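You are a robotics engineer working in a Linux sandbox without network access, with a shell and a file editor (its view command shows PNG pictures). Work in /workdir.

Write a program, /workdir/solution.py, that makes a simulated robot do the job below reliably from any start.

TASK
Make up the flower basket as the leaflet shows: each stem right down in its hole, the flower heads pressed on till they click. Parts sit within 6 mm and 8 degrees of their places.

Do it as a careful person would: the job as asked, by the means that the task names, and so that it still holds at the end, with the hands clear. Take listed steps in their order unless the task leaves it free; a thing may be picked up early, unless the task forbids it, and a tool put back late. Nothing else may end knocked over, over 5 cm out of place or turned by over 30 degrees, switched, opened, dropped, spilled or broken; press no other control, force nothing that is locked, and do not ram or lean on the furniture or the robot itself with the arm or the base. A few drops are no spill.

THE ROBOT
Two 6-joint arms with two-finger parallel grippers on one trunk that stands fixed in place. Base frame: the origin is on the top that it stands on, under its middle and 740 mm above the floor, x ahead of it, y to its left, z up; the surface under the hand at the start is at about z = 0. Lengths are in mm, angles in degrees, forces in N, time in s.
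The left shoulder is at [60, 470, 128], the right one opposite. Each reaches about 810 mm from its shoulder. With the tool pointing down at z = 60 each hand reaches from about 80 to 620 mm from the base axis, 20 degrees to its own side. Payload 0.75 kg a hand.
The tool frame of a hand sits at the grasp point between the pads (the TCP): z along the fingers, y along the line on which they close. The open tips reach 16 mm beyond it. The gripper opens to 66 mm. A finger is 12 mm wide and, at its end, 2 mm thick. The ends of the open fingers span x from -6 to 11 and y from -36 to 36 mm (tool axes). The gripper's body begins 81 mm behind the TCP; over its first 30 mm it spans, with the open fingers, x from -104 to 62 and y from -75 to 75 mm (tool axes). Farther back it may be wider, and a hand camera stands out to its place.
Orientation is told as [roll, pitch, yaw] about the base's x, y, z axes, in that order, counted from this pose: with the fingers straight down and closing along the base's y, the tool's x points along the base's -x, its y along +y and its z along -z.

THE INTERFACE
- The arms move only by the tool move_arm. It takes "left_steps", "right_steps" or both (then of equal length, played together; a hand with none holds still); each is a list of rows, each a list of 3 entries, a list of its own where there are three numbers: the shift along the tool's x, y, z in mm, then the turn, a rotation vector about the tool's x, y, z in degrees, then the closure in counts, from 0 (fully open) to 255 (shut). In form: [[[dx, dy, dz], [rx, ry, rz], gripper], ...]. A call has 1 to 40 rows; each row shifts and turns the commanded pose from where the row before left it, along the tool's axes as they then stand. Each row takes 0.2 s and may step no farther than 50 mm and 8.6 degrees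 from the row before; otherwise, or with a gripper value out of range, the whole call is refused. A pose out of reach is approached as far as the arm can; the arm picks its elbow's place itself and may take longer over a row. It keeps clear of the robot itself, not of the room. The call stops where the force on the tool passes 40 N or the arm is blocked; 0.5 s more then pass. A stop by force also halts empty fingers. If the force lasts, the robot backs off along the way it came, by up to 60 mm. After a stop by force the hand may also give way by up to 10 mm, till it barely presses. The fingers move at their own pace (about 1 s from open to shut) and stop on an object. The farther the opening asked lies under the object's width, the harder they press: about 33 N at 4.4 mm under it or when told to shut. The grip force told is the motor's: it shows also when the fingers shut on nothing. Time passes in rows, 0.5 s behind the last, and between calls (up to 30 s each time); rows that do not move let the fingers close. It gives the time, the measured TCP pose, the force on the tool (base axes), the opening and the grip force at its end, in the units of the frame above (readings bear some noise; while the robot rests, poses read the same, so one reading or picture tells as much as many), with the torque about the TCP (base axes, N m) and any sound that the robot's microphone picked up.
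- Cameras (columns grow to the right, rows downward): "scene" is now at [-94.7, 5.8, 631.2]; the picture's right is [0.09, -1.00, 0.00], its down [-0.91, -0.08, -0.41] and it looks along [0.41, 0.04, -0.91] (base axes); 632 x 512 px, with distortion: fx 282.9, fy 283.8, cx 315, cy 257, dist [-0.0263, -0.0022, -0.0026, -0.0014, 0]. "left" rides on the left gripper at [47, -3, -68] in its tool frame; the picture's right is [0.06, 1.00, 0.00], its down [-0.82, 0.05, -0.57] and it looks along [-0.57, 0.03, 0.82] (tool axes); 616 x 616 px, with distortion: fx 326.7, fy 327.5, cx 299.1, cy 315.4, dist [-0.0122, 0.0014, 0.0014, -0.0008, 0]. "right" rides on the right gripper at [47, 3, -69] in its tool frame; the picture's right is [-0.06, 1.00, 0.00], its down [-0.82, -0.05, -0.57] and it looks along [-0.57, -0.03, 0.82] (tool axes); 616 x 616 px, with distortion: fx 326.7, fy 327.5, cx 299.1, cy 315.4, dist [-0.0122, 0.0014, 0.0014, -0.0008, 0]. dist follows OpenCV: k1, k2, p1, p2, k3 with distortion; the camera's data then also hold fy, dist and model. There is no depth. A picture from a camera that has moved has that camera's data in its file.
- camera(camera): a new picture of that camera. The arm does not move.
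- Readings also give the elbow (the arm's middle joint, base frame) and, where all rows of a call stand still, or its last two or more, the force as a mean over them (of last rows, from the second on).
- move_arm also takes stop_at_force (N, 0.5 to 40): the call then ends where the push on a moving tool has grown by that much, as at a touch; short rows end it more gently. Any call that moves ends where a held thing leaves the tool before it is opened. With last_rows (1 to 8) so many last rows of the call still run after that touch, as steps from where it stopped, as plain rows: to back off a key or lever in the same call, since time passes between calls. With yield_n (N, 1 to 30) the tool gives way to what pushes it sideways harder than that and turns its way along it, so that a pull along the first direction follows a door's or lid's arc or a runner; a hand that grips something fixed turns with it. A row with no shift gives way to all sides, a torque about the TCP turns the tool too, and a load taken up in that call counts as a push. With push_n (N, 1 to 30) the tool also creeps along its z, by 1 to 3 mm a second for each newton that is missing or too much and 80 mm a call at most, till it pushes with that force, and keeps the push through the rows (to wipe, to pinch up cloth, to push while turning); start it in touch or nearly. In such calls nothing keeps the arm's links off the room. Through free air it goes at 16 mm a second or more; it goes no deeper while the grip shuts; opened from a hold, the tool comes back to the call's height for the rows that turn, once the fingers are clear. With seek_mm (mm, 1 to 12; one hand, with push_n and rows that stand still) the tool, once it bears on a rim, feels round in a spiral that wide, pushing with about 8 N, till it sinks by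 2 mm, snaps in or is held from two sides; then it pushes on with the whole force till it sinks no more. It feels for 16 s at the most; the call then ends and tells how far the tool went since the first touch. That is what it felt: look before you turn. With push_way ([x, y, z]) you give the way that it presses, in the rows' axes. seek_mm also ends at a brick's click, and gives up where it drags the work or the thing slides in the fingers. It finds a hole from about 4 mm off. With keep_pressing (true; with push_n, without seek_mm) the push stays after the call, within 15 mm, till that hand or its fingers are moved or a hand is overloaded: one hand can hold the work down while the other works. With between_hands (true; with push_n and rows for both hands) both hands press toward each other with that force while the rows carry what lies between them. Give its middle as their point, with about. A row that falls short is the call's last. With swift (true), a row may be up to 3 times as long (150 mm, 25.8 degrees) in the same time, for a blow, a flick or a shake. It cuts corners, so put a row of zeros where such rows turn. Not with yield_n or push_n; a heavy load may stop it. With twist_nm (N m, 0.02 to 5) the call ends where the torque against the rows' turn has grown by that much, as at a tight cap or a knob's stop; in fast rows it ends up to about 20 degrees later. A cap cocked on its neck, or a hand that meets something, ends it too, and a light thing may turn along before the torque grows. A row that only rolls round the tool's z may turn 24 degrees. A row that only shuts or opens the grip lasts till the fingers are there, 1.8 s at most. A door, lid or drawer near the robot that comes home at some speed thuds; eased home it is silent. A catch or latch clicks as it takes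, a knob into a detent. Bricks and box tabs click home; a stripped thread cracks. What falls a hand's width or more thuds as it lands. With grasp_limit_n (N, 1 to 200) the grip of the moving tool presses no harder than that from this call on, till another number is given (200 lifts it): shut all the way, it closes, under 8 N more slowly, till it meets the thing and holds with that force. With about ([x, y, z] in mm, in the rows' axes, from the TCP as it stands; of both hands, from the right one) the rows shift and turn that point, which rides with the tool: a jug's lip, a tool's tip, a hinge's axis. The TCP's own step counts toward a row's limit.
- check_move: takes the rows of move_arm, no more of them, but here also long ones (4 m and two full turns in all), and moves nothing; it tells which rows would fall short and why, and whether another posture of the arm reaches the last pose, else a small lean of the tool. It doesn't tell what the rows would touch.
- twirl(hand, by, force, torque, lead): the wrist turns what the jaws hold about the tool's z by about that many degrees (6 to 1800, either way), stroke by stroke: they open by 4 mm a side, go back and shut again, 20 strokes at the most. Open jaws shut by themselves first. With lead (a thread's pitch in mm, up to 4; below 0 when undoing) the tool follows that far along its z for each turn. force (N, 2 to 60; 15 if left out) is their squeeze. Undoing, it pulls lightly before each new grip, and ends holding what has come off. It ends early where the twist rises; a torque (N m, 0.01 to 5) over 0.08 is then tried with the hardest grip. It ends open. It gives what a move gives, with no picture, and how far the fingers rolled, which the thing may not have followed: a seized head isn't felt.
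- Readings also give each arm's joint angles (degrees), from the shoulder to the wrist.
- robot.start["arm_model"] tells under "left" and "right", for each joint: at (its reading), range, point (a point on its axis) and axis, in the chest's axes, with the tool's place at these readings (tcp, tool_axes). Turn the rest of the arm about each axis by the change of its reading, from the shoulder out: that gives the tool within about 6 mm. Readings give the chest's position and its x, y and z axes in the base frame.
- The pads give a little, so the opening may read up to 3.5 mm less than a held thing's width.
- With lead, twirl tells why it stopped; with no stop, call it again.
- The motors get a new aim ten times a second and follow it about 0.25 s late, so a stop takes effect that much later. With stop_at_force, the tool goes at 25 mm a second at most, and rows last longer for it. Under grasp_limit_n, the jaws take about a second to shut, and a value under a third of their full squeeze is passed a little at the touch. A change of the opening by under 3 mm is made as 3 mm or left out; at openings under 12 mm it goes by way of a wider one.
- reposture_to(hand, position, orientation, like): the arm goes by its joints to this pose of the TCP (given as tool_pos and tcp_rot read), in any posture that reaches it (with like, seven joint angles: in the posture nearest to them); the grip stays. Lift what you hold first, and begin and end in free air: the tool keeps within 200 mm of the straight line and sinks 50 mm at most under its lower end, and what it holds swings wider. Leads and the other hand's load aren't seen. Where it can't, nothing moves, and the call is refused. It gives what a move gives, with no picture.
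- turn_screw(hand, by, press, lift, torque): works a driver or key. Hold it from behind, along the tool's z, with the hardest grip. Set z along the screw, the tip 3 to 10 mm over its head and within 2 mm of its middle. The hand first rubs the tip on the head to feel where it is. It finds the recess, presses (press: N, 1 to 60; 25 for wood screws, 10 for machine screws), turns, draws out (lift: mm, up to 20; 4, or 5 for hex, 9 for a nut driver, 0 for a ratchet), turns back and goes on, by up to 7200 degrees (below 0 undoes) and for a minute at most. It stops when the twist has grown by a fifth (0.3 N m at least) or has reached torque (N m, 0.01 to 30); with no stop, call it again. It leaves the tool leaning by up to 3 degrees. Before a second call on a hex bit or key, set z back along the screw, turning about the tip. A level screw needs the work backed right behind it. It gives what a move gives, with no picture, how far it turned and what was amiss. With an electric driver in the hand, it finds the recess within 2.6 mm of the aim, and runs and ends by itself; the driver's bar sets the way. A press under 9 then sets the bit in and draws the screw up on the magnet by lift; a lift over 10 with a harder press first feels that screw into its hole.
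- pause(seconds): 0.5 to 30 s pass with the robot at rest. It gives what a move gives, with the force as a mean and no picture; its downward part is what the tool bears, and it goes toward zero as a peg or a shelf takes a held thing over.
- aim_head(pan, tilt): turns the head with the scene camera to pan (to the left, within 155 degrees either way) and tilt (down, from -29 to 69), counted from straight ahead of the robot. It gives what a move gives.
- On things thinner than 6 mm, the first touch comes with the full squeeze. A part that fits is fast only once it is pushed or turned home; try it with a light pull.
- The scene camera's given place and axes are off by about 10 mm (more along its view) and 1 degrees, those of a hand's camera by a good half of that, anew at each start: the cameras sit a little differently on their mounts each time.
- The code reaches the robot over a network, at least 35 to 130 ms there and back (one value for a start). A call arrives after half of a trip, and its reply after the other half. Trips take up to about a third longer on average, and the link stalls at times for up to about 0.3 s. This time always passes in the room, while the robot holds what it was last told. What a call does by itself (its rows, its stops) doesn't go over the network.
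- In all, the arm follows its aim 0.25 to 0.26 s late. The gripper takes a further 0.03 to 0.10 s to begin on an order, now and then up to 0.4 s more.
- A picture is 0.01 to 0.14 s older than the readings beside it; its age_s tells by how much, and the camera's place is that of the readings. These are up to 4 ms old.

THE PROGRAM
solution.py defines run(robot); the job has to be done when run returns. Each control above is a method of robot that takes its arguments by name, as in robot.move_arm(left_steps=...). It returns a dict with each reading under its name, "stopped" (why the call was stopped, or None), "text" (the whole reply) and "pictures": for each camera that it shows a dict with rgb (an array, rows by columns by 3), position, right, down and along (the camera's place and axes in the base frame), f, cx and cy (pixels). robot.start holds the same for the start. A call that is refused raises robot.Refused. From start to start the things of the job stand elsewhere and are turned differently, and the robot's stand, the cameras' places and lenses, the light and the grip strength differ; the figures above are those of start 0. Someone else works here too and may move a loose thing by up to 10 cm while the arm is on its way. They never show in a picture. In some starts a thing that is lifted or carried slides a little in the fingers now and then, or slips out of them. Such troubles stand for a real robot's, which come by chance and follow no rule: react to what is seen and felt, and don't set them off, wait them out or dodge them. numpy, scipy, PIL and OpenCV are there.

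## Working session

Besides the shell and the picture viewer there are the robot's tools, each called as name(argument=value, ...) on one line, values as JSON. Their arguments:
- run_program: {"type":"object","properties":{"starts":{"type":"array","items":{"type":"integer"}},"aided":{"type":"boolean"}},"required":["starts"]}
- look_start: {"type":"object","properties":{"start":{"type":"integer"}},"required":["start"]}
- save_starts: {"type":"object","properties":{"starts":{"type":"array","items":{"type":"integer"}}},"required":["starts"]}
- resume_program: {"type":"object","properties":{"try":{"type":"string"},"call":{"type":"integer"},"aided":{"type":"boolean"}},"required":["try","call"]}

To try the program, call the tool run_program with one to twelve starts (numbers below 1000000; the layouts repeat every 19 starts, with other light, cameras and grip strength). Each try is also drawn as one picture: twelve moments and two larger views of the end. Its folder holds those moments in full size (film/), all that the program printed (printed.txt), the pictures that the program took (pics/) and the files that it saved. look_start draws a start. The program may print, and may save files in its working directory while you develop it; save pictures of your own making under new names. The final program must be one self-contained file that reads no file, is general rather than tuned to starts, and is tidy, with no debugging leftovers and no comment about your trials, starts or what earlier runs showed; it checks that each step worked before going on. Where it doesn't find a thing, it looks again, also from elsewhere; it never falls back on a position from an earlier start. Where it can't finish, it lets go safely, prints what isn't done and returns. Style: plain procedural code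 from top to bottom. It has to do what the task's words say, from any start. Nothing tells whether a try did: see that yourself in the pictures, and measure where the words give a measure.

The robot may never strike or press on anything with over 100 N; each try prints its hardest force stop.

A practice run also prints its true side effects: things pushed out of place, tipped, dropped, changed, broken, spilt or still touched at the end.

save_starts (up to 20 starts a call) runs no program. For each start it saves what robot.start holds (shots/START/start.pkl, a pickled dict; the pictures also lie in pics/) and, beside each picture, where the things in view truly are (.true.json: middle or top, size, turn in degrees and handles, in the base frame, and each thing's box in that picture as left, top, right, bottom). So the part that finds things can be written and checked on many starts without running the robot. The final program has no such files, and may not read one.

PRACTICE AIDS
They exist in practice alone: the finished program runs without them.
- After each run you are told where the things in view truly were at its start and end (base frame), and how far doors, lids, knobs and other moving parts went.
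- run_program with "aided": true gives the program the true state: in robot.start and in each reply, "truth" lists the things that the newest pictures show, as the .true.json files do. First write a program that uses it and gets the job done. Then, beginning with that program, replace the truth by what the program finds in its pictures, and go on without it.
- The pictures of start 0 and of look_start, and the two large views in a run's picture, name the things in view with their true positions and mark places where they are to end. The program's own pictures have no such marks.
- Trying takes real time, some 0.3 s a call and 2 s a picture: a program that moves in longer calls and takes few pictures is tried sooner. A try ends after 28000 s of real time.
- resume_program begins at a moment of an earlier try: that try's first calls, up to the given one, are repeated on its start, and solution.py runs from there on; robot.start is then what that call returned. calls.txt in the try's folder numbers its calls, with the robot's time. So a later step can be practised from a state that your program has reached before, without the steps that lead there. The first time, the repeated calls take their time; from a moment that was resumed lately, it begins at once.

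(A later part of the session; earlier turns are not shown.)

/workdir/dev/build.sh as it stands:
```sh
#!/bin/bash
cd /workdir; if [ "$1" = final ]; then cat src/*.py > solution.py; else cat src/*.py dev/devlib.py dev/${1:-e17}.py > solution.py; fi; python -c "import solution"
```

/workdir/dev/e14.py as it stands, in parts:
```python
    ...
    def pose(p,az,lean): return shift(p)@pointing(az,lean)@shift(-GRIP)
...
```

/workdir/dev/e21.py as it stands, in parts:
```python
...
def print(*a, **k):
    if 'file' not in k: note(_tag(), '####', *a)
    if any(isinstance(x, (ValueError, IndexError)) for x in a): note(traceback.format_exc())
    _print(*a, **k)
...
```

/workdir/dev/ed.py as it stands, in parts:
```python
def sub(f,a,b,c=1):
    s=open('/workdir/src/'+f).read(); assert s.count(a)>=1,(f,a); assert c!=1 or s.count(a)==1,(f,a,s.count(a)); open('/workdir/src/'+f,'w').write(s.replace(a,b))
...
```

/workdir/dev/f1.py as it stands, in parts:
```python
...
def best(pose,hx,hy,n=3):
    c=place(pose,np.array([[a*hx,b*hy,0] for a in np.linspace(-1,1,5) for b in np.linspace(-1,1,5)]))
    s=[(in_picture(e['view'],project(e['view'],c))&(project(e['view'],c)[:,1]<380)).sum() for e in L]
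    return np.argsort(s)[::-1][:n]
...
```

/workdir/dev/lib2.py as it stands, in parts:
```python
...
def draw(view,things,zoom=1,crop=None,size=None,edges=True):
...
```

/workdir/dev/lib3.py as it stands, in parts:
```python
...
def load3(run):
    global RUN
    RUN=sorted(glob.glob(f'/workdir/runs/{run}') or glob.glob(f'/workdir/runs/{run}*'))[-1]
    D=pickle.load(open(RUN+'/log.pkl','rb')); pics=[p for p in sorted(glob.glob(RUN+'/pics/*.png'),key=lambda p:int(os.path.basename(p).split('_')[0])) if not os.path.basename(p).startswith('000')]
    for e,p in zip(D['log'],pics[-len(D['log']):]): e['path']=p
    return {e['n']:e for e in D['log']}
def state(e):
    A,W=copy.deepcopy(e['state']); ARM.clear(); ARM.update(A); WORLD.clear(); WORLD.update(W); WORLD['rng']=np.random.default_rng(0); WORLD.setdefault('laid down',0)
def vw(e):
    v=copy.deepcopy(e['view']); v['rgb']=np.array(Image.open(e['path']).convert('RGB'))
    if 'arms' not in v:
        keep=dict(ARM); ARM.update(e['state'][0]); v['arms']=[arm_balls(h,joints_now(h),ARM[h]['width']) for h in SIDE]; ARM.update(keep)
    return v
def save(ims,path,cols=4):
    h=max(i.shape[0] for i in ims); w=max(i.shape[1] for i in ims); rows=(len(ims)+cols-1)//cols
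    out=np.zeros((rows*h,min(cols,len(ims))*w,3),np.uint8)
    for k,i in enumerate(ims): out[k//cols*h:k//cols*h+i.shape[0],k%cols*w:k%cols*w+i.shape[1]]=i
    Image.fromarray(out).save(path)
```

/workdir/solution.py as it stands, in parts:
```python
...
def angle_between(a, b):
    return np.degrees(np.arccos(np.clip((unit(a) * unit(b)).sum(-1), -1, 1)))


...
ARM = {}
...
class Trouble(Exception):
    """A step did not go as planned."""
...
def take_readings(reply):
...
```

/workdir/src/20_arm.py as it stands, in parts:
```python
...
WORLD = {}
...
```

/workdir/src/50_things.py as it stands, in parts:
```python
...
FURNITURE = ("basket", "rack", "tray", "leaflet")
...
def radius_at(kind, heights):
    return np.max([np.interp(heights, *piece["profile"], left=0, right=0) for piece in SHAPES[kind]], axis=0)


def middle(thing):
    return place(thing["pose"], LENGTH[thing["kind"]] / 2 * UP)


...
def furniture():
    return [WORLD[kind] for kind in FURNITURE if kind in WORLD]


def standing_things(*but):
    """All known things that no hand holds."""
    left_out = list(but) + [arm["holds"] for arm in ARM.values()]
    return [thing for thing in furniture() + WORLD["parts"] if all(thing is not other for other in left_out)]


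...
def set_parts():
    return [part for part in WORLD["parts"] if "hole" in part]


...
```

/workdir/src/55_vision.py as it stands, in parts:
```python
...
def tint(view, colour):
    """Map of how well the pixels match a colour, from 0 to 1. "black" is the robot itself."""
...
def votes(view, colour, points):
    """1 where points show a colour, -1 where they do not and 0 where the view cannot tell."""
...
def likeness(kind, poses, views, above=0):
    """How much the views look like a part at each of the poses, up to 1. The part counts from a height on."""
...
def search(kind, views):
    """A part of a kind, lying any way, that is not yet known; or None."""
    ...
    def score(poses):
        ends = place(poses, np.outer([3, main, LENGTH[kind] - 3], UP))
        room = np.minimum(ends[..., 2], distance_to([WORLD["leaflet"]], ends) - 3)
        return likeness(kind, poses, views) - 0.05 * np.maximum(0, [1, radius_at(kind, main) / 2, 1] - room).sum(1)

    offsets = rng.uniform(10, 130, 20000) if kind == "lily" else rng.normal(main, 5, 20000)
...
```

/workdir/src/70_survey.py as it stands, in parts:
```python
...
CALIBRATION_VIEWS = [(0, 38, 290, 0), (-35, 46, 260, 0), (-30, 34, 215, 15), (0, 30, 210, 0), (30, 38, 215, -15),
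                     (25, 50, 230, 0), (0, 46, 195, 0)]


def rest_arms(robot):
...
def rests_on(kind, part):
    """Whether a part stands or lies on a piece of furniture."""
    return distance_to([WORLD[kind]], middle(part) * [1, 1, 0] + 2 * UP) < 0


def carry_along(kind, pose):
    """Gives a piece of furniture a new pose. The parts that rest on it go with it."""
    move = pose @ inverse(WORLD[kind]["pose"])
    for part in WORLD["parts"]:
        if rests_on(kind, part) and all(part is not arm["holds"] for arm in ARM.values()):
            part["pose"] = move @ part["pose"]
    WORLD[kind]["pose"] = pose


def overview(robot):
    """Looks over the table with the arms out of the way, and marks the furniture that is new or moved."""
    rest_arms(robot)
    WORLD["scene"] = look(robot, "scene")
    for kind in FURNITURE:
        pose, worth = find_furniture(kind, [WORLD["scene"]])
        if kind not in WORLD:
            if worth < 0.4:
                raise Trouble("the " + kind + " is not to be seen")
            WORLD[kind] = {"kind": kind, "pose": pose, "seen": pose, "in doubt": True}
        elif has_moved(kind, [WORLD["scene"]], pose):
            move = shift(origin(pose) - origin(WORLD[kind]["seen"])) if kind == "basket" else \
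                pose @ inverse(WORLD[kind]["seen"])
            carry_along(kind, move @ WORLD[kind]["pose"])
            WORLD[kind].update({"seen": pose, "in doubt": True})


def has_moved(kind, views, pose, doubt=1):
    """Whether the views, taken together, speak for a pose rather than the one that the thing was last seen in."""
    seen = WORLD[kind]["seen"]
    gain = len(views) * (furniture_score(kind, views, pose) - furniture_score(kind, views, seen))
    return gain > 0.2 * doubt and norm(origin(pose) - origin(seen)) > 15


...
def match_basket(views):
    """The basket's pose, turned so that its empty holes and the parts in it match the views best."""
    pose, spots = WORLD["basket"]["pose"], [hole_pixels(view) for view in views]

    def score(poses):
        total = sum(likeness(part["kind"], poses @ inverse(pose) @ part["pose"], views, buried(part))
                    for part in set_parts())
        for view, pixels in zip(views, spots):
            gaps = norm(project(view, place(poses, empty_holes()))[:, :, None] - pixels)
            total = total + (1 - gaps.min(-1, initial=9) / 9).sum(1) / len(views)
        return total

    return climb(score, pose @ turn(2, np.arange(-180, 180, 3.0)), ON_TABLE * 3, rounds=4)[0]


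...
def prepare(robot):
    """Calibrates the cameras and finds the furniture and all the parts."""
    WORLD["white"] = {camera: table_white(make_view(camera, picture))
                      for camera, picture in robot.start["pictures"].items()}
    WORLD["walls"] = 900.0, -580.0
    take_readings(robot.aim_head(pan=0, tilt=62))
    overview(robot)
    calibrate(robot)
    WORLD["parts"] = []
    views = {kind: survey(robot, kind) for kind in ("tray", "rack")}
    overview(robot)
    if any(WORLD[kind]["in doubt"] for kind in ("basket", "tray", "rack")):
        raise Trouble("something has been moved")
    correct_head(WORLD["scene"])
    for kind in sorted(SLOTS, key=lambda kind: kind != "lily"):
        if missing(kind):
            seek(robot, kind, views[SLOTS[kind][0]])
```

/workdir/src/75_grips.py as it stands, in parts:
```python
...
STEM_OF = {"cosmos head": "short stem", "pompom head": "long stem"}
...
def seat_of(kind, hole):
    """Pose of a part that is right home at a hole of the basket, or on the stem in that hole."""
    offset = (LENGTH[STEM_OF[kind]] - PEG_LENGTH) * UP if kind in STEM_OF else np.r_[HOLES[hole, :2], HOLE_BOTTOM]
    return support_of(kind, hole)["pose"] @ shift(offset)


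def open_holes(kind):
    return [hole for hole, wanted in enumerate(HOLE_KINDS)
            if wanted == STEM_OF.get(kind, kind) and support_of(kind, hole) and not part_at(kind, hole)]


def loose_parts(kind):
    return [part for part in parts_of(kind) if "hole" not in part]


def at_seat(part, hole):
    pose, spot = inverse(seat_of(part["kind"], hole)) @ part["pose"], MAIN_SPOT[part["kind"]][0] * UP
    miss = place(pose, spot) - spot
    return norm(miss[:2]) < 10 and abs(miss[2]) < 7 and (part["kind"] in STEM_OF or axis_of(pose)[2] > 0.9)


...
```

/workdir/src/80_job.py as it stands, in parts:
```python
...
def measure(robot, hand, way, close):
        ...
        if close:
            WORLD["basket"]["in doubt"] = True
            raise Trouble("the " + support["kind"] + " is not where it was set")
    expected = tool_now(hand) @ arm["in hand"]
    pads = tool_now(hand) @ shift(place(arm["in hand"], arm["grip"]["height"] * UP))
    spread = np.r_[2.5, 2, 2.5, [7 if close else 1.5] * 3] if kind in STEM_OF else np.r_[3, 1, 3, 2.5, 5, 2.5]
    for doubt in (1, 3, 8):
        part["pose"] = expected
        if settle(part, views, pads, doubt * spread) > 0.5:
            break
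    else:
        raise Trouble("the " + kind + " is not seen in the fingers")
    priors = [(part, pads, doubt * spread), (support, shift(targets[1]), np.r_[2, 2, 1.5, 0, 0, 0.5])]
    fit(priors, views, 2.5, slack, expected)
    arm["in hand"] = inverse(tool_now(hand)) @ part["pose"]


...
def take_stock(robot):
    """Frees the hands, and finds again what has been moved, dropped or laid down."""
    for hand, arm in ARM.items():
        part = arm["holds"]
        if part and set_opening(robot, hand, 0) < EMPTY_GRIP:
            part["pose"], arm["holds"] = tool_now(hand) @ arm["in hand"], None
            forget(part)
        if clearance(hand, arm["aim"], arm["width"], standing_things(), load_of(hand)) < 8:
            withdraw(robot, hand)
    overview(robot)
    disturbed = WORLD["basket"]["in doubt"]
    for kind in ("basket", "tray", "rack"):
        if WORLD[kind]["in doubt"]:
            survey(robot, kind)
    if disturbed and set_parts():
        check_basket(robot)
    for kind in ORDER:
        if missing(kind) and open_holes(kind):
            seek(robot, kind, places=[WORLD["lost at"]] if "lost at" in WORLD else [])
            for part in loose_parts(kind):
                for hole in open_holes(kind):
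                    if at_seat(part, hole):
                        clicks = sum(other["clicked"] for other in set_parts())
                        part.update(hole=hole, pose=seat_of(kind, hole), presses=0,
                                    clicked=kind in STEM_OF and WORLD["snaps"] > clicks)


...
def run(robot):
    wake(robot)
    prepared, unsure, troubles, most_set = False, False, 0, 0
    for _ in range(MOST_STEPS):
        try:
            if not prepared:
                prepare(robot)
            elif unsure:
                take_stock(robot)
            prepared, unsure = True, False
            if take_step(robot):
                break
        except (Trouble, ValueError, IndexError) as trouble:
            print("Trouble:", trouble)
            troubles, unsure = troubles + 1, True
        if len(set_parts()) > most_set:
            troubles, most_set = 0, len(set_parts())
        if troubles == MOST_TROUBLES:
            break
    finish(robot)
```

```bash
cd /workdir && cat dev/srch.py; cat dev/ed.py; cat dev/lib2.py | head -40; python - <<'E'
import glob,re,collections
import numpy as np
D=collections.defaultdict(list)
for f in sorted(glob.glob('/workdir/runs/02[6-9]*/notes.txt')):
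    L=open(f).read().split('\n')
    for a,b in zip(L,L[1:]):
        m=re.match(r'\[\d+ t\d+\] settle ([\d.]+) (\w+ head|lily|\w+ stem|leaf sprig)',a)
        if m and ' measure ' in b: D[m[2]].append((float(m[1]),f.split('/')[-2],a.split()[0]))
for k,v in D.items():
    v.sort(); print(k,len(v),np.percentile([x[0] for x in v],[1,5,25,50]),v[:8])
E
```

```text
exec(open('/workdir/dev/lib3.py').read())
import re,sys
from multiprocessing import Pool
def one(run):
    L=load3(run); out=[]
    seen=set()
    for l in open(RUN+'/notes.txt'):
        m=re.match(r'\[(\d+) t\d+\] search (\w+ ?[a-z]*) \[',l)
        if not m or int(m[1]) in seen: continue
        n,kind=int(m[1]),m[2].strip(); seen.add(n)
        if n not in L or 'seek' not in L[n]['stack'] or (len(sys.argv)>2 and sys.argv[2] not in kind): continue
        ns=[k for k in L if k<=n][-3:]; state(L[n]); views=[vw(L[k]) for k in ns]
        t0=time.process_time(); p=search(kind,views); dt=time.process_time()-t0
        c=[t for k in ns for t in L[k]['truth'] if t['name']==kind]
        if not p or not c: out.append((run,n,kind,0,99,99,dt)); continue
        t=min(c,key=lambda t:norm(np.array(t['centre'])-middle(p)))
        out.append((run,n,kind,p['worth'],norm(np.array(t['centre'])-middle(p)),abs(t['tilt']-angle_between(axis_of(p['pose']),UP)),dt))
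    return out
import time
if __name__=='__main__':
    runs=[os.path.basename(r) for r in sorted(glob.glob(f'/workdir/runs/{sys.argv[1]}_start*'))]
    R=sum(Pool(2).map(one,runs,1),[])
    bad=[r for r in R if r[4]>11 or r[5]>10]
    for r in bad: print(r[0],r[1],r[2],'worth %.2f off %.0f tilt %.0f'%r[3:6])
    good=[r for r in R if r not in bad]
    print(len(R),'bad',len(bad),'good worth pct',np.percentile([r[3] for r in good],[0,5,25,50]),'cpu',np.mean([r[6] for r in R]))
def sub(f,a,b,c=1):
    s=open('/workdir/src/'+f).read(); assert s.count(a)>=1,(f,a); assert c!=1 or s.count(a)==1,(f,a,s.count(a)); open('/workdir/src/'+f,'w').write(s.replace(a,b))
def between(f,a,b,new):
    s=open('/workdir/src/'+f).read(); i=s.index(a); j=s.index(b,i) if b else len(s); open('/workdir/src/'+f,'w').write(s[:i]+new+s[j:])
exec(open('/workdir/dev/lib.py').read())
RUNS=[r.split('/')[-1] for r in sorted(glob.glob('/workdir/runs/01[89]*')) if 'start18' not in r]
def load2(run):
    run=glob.glob('/workdir/runs/'+run) or sorted(glob.glob(f'/workdir/runs/{run}*'))
    D=pickle.load(open(run[-1]+'/log.pkl','rb')); ARM.clear(); ARM.update(D['arm']); WORLD.clear(); WORLD.update(D['world']); WORLD['rng']=np.random.default_rng(0); L=D['log']
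    if 'white' not in WORLD:
        WORLD['white']={c:np.median([table_white(e['view']) for e in L if e['view']['camera']==c][:6],0) for c in set(e['view']['camera'] for e in L)}
        WORLD['basket']={'kind':'basket','pose':WORLD['basket']}; WORLD['parts']=[]
    return L
def draw(view,things,zoom=1,crop=None,size=None,edges=True):
    im=cv2.resize(view['rgb'],None,fx=zoom,fy=zoom,interpolation=cv2.INTER_CUBIC)
    P=lambda p:tuple(((np.asarray(p)+.5)*zoom-.5).round().astype(int).tolist())
    for t in things:
        if t['kind']=='leaflet':
            for p in project(view,place(t['pose'],MARKS['leaflet'][1])): cv2.circle(im,P(p),1,(255,0,255),-1)
            cv2.polylines(im,[np.array([P(p) for p in project(view,place(t['pose']@LEAFLET_FACE,np.array([[0,-213,0],[0,213,0],[0,213,302],[0,-213,302.]])))])],True,(255,0,255)); continue
        for colour,pts,n in outline(view,t,standing_things(t)):
            s=project(view,pts); o,w=find_edges(view,colour,s,n,3)
            for p,ww in zip(s,w): cv2.circle(im,P(p),2,(255,0,255) if ww>0 else (0,255,255) if ww!=ww else (255,0,0),-1)
    if crop is not None:
        c=P(project(view,crop[0])); h=int(crop[1]*zoom*view['focal'][0]/norm(crop[0]-origin(view['pose'])))
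        im=cv2.getRectSubPix(im,(2*h,2*h),c)
    if size: im=cv2.resize(im,(size,size*im.shape[0]//im.shape[1]),interpolation=cv2.INTER_AREA)
    return im
def true_parts(L):
    out=[]
    for e in L:
        for t in e.get('truth',[]):
            if t['name'] in SHAPES and all(norm(np.array(t['centre'])-o['centre'])>8 for o in out): out.append(t)
    return out
leaf sprig 293 [0.8092 0.846  0.89   0.91  ] [(0.66, '029_start80', '[157'), (0.7, '029_start80', '[149'), (0.8, '026_start30', '[106'), (0.81, '028_start41', '[111'), (0.81, '029_start90', '[129'), (0.83, '028_start66', '[200'), (0.84, '026_start23', '[121'), (0.84, '027_start45', '[126')]
short stem 292 [0.79 0.92 0.95 0.96] [(0.78, '027_start39', '[296'), (0.78, '028_start41', '[410'), (0.79, '027_start39', '[290'), (0.79, '028_start41', '[383'), (0.81, '028_start41', '[332'), (0.85, '028_start61', '[304'), (0.86, '028_start41', '[322'), (0.89, '026_start37', '[224')]
long stem 278 [0.58   0.7985 0.87   0.91  ] [(0.57, '028_start43', '[410'), (0.57, '028_start43', '[448'), (0.58, '028_start43', '[429'), (0.58, '028_start43', '[460'), (0.69, '026_start36', '[335'), (0.7, '029_start86', '[356'), (0.74, '028_start43', '[490'), (0.74, '028_start66', '[399')]
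cosmos head 277 [0.7376 0.81   0.88   0.9   ] [(0.65, '028_start43', '[517'), (0.71, '026_start46', '[344'), (0.73, '029_start82', '[889'), (0.74, '028_start43', '[589'), (0.77, '028_start61', '[601'), (0.78, '028_start75', '[714'), (0.79, '027_start54', '[489'), (0.8, '026_start40', '[437')]
pompom head 257 [0.68  0.748 0.8   0.87 ] [(0.52, '029_start93', '[674'), (0.53, '029_start93', '[682'), (0.68, '028_start71', '[674'), (0.68, '029_start106', '[623'), (0.7, '029_start80', '[765'), (0.71, '027_start47', '[661'), (0.72, '026_start36', '[583'), (0.72, '028_start43', '[709')]
lily 83 [0.7482 0.78   0.85   0.87  ] [(0.74, '026_start23', '[638'), (0.75, '029_start80', '[863'), (0.76, '027_start51', '[667'), (0.76, '027_start53', '[694'), (0.78, '029_start100', '[731'), (0.78, '029_start90', '[750'), (0.79, '026_start46', '[585'), (0.79, '027_start51', '[660')]
```

```bash
cd /workdir && nproc && python - <<'E'
s=open('dev/lib3.py').read()
s=s.replace("WORLD.setdefault('laid down',0)","WORLD.setdefault('laid down',0)\n    if int(os.path.basename(RUN)[:3])<=29: WORLD['white']={c:w+4 for c,w in WORLD['white'].items()}")
open('dev/lib3.py','w').write(s)
E
head -12 dev/lib.py; dev/build.sh; time python dev/srch.py '02[789]' head
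```

```text
2
import glob,sys,os
sys.path.insert(0,'/workdir/dev')
for f in sorted(glob.glob('/workdir/src/*.py')): exec(compile(open(f).read(),f,'exec'))
exec(open('/workdir/dev/devlib.py').read())
from mont import mont
from PIL import Image
def load(run):
    run=sorted(glob.glob(f'/workdir/runs/{run}*'))[-1]
    D=pickle.load(open(run+'/log.pkl','rb')); ARM.clear(); ARM.update(D['arm']); WORLD.clear(); WORLD.update(D['world']); WORLD['rng']=np.random.default_rng(0); return D['log']
def rectify(view,foot,axis,length,half=28,res=0.1):
    # picture laid onto the plane through the axis that faces the camera
    side=unit(np.cross(axis,foot-origin(view['pose'])))
027_start39 514 pompom head worth 1.89 off 83 tilt 0
027_start43 698 cosmos head worth 1.18 off 7 tilt 40
027_start43 734 cosmos head worth 1.17 off 3 tilt 38
027_start43 740 cosmos head worth 1.05 off 5 tilt 15
027_start43 754 cosmos head worth 1.00 off 16 tilt 78
027_start43 789 cosmos head worth 1.09 off 7 tilt 40
027_start43 825 cosmos head worth 1.13 off 3 tilt 38
027_start43 831 cosmos head worth 1.06 off 8 tilt 116
027_start43 900 cosmos head worth 0.97 off 8 tilt 40
027_start43 936 cosmos head worth 1.23 off 4 tilt 38
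027_start43 942 cosmos head worth 1.05 off 4 tilt 104
027_start43 971 cosmos head worth 1.12 off 8 tilt 86
027_start43 991 cosmos head worth 1.04 off 9 tilt 51
027_start43 1027 cosmos head worth 1.15 off 4 tilt 40
027_start43 1033 cosmos head worth 1.07 off 4 tilt 100
027_start45 534 cosmos head worth 1.18 off 7 tilt 32
027_start50 534 pompom head worth 1.90 off 68 tilt 0
027_start53 577 pompom head worth 1.92 off 66 tilt 0
028_start43 667 pompom head worth 1.78 off 373 tilt 73
028_start43 673 pompom head worth 1.82 off 374 tilt 72
028_start43 878 pompom head worth 1.73 off 9 tilt 17
028_start45 518 pompom head worth 1.67 off 270 tilt 65
028_start57 529 pompom head worth 1.77 off 41 tilt 0
028_start63 539 pompom head worth 1.88 off 6 tilt 73
028_start75 874 cosmos head worth 0.98 off 63 tilt 28
028_start75 905 cosmos head worth 1.00 off 148 tilt 79
028_start75 929 cosmos head worth 0.95 off 73 tilt 26
028_start75 936 cosmos head worth 0.00 off 99 tilt 99
028_start75 959 cosmos head worth 0.91 off 129 tilt 66
028_start75 967 cosmos head worth 1.05 off 107 tilt 78
029_start93 522 pompom head worth 1.55 off 114 tilt 39
029_start93 528 pompom head worth 1.86 off 115 tilt 0
029_start93 577 pompom head worth 1.86 off 3 tilt 69
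029_start93 715 pompom head worth 1.53 off 73 tilt 124
029_start93 721 pompom head worth 1.42 off 80 tilt 2
029_start93 729 pompom head worth 1.48 off 81 tilt 2
029_start93 735 pompom head worth 1.44 off 73 tilt 125
029_start93 743 pompom head worth 1.46 off 81 tilt 2
029_start93 749 pompom head worth 1.48 off 73 tilt 123
029_start93 757 pompom head worth 1.45 off 73 tilt 125
029_start93 763 pompom head worth 1.45 off 73 tilt 124
029_start93 771 pompom head worth 1.42 off 81 tilt 2
029_start93 777 pompom head worth 1.40 off 73 tilt 125
029_start93 785 pompom head worth 1.39 off 80 tilt 36
029_start93 791 pompom head worth 1.58 off 73 tilt 125
029_start93 799 pompom head worth 1.41 off 80 tilt 38
029_start93 805 pompom head worth 1.46 off 73 tilt 125
117 bad 47 good worth pct [1.24 1.32 1.59 1.73] cpu 1.947390857538462
real	2m12.858s
user	3m30.302s
sys	0m26.710s
```

```bash
cd /workdir && cat > /tmp/a.py <<'E'
exec(open('/workdir/dev/lib3.py').read())
ims=[]
for run,n,c in (('029_start93',528,[240,201,18]),('029_start93',577,[271,311,17]),('028_start63',539,None)):
    L=load3(run); ns=[k for k in L if k<=n][-3:]; state(L[n]); views=[vw(L[k]) for k in ns]
    p=search('pompom head',views)
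    for v in views:
        ims.append(draw(v,[p],3,(middle(p),40),300))
    for v in views[:1]:
        w=dict(v); w['rgb']=(np.dstack([tint(v,'lime'),tint(v,'yellow'),tint(v,'black')])*255).astype(np.uint8)
        ims.append(draw(w,[],3,(middle(p),40),300))
save(ims,'/tmp/a.png',4)
E
python /tmp/a.py
```

```text
(no output)
```

View /tmp/a.png

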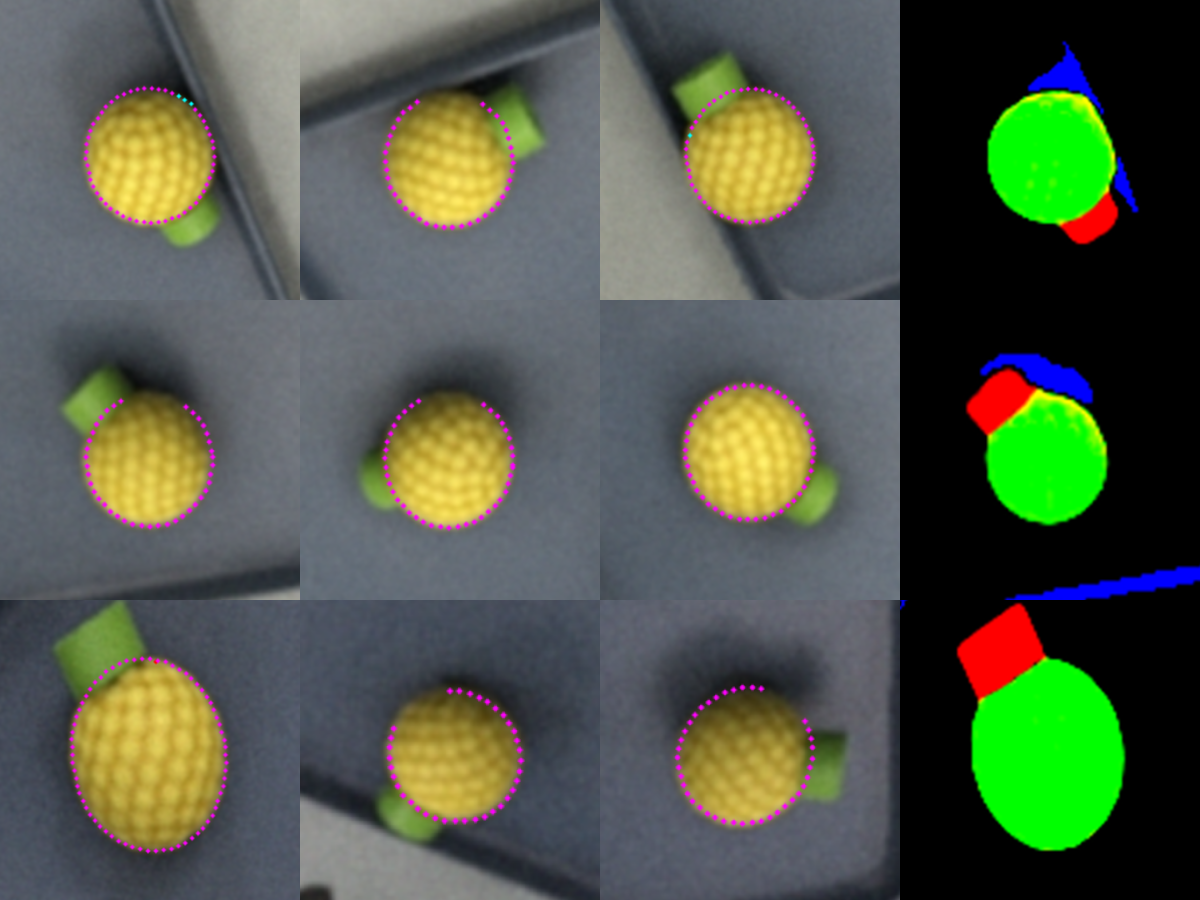

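```bash
cd /workdir && python - <<'E'
exec(open('dev/ed.py').read())
sub('55_vision.py','''        return likeness(kind, poses, views) - 0.05 * np.maximum(0, [1, radius_at(kind, main) / 2, 1] - room).sum(1)
''','''        sunk = np.maximum(0, [1, radius_at(kind, main) / 2, 1] - room).sum(1)
        socket = np.mean([votes(view, "lime", ends[:, 0]).clip(0) for view in views], 0) * (kind in STEM_OF)
        return likeness(kind, poses, views) - 0.05 * sunk + 0.25 * socket
''')
E
python /tmp/a.py; python dev/srch.py '02[789]' head | grep -v -e '027_start43' -e 028_start75 -e '029_start93 [78]'
```

```text
027_start39 514 pompom head worth 1.91 off 83 tilt 0
027_start45 534 cosmos head worth 1.24 off 8 tilt 32
027_start50 534 pompom head worth 1.90 off 68 tilt 0
027_start53 577 pompom head worth 1.93 off 66 tilt 0
028_start43 667 pompom head worth 2.03 off 373 tilt 75
028_start43 673 pompom head worth 2.05 off 374 tilt 73
028_start43 878 pompom head worth 1.91 off 8 tilt 24
028_start45 518 pompom head worth 1.81 off 271 tilt 73
028_start57 529 pompom head worth 1.81 off 41 tilt 0
029_start93 522 pompom head worth 1.59 off 112 tilt 79
029_start93 528 pompom head worth 2.09 off 113 tilt 79
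117 bad 49 good worth pct [1.26 1.43 1.73 1.84] cpu 1.988138165743589
```

View /tmp/a.png

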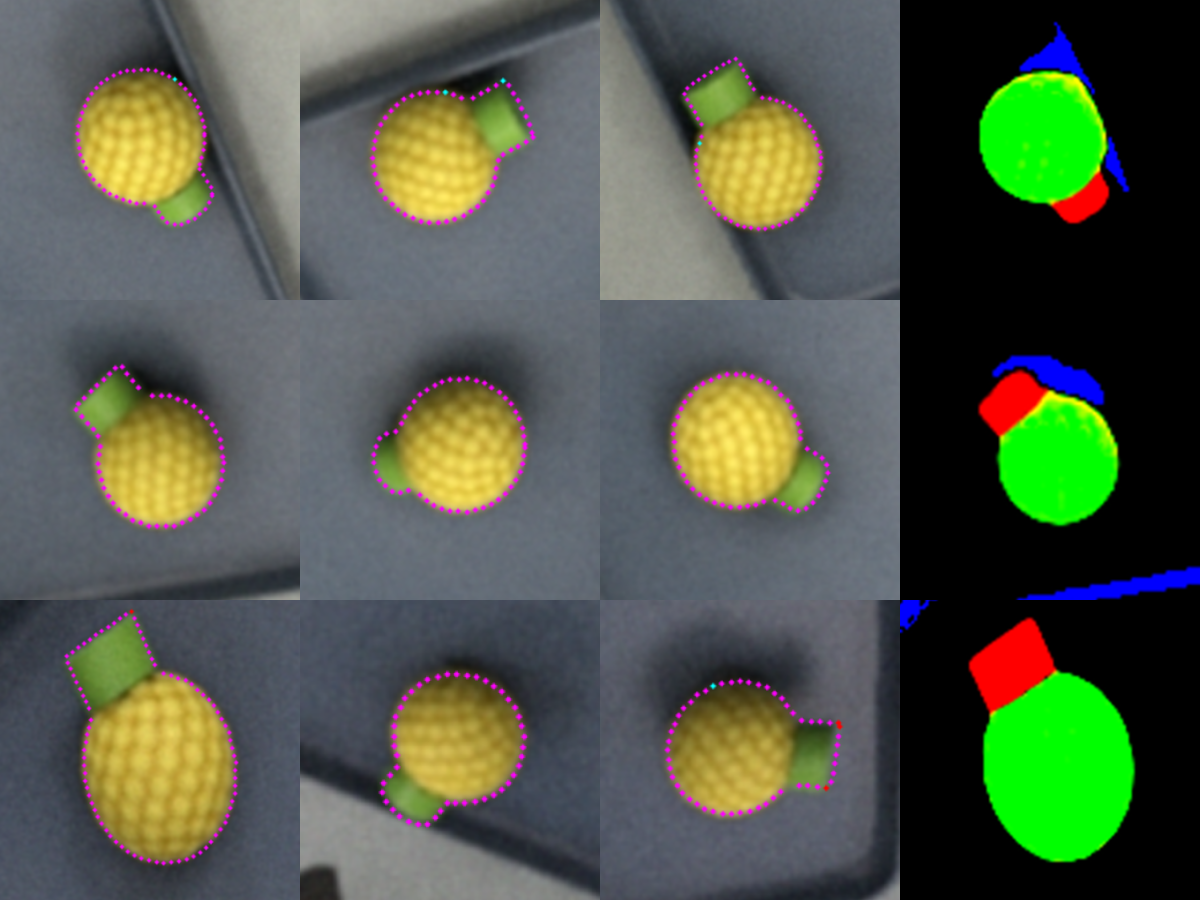

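```bash
cd /workdir && python - <<'E'
exec(open('dev/ed.py').read())
# smallest turn
sub('70_survey.py','''    """The basket's pose, turned so that its empty holes and the parts in it match the views best."""''',
 '''    """The basket's pose, turned as little as will make its empty holes and the parts in it match the views."""''')
sub('70_survey.py','''            total = total + (1 - gaps.min(-1, initial=9) / 9).sum(1) / len(views)
        return total
''','''            total = total + (1 - gaps.min(-1, initial=9) / 9).sum(1) / len(views)
        return total - 0.008 * angle_between(poses[:, :3, 0], pose[:3, 0])
''')
# held helper
sub('50_things.py','''def standing_things(*but):
    """All known things that no hand holds."""
    left_out = list(but) + [arm["holds"] for arm in ARM.values()]
    return [thing for thing in furniture() + WORLD["parts"] if all(thing is not other for other in left_out)]
''','''def is_held(thing):
    return any(thing is arm["holds"] for arm in ARM.values())


def standing_things(but=None):
    """All known things that no hand holds."""
    return [thing for thing in furniture() + WORLD["parts"] if thing is not but and not is_held(thing)]
''')
sub('70_survey.py','''        if rests_on(kind, part) and all(part is not arm["holds"] for arm in ARM.values()):''','''        if rests_on(kind, part) and not is_held(part):''')
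sub('75_grips.py','''if "hole" not in part]''','''if "hole" not in part and not is_held(part)]''')
sub('80_job.py','''            for part in loose_parts(kind):
                for hole in open_holes(kind):
                    if at_seat(part, hole):
                        clicks = sum(other["clicked"] for other in set_parts())
                        part.update(hole=hole, pose=seat_of(kind, hole), presses=0,
                                    clicked=kind in STEM_OF and WORLD["snaps"] > clicks)
''','''        for part in loose_parts(kind):
            for hole in open_holes(kind):
                if at_seat(part, hole):
                    clicks = sum(other["clicked"] for other in set_parts())
                    part.update(hole=hole, pose=seat_of(kind, hole), presses=0,
                                clicked=kind in STEM_OF and WORLD["snaps"] > clicks)
''')
sub('80_job.py','''doubt * spread) > 0.5:''','''doubt * spread) > (0.6 if kind in STEM_OF else 0.5):''')
# look again from other head aims
sub('70_survey.py','''        if kind not in WORLD:
            if worth < 0.4:
                raise Trouble("the " + kind + " is not to be seen")
            WORLD[kind] = {"kind": kind, "pose": pose, "seen": pose, "in doubt": True}
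        elif has_moved(''','''        if kind not in WORLD:
            if worth > 0.4:
                WORLD[kind] = {"kind": kind, "pose": pose, "seen": pose, "in doubt": True}
        elif has_moved(''')
sub('70_survey.py','''    take_readings(robot.aim_head(pan=0, tilt=62))
    overview(robot)
''','''    for pan, tilt in HEAD_AIMS:
        take_readings(robot.aim_head(pan=pan, tilt=tilt))
        overview(robot)
        if len(furniture()) == len(FURNITURE):
            break
    else:
        raise Trouble("the " + next(kind for kind in FURNITURE if kind not in WORLD) + " is not to be seen")
''')
sub('70_survey.py','''                     (25, 50, 230, 0), (0, 46, 195, 0)]
''','''                     (25, 50, 230, 0), (0, 46, 195, 0)]
HEAD_AIMS = [(0, 62), (-12, 56), (12, 56), (0, 68)]
''')
sub('80_job.py','except (Trouble, ValueError, IndexError) as trouble:','except (Trouble, robot.Refused, ValueError, IndexError) as trouble:')
E
grep -n "standing_things(" src/*.py | grep -v "standing_things()" ; awk 'length>120' src/*.py; dev/build.sh final; python -m pyflakes solution.py 2>/dev/null; wc solution.py; cp -r src dev/src_030
```

```text
src/50_things.py:95:def standing_things(but=None):
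src/55_vision.py:182:                for points, normals, levels, worth in sightings(view, thing, standing_things(thing), reach):
src/55_vision.py:207:        for colour, points, normals in outline(view, thing, standing_things(thing)):
src/75_grips.py:101:        lifting = passage(hand, stations(tools[usable], (0, 25, 55)), width, standing_things(part))[1]
src/80_job.py:162:    things, views = standing_things(support if kind in STEM_OF else None), [own]
src/80_job.py:291:        joints, worth = passage(hand, stations(tools, (0, 12, 45)), 8, standing_things(part))
  2173  12963 104283 solution.py
```

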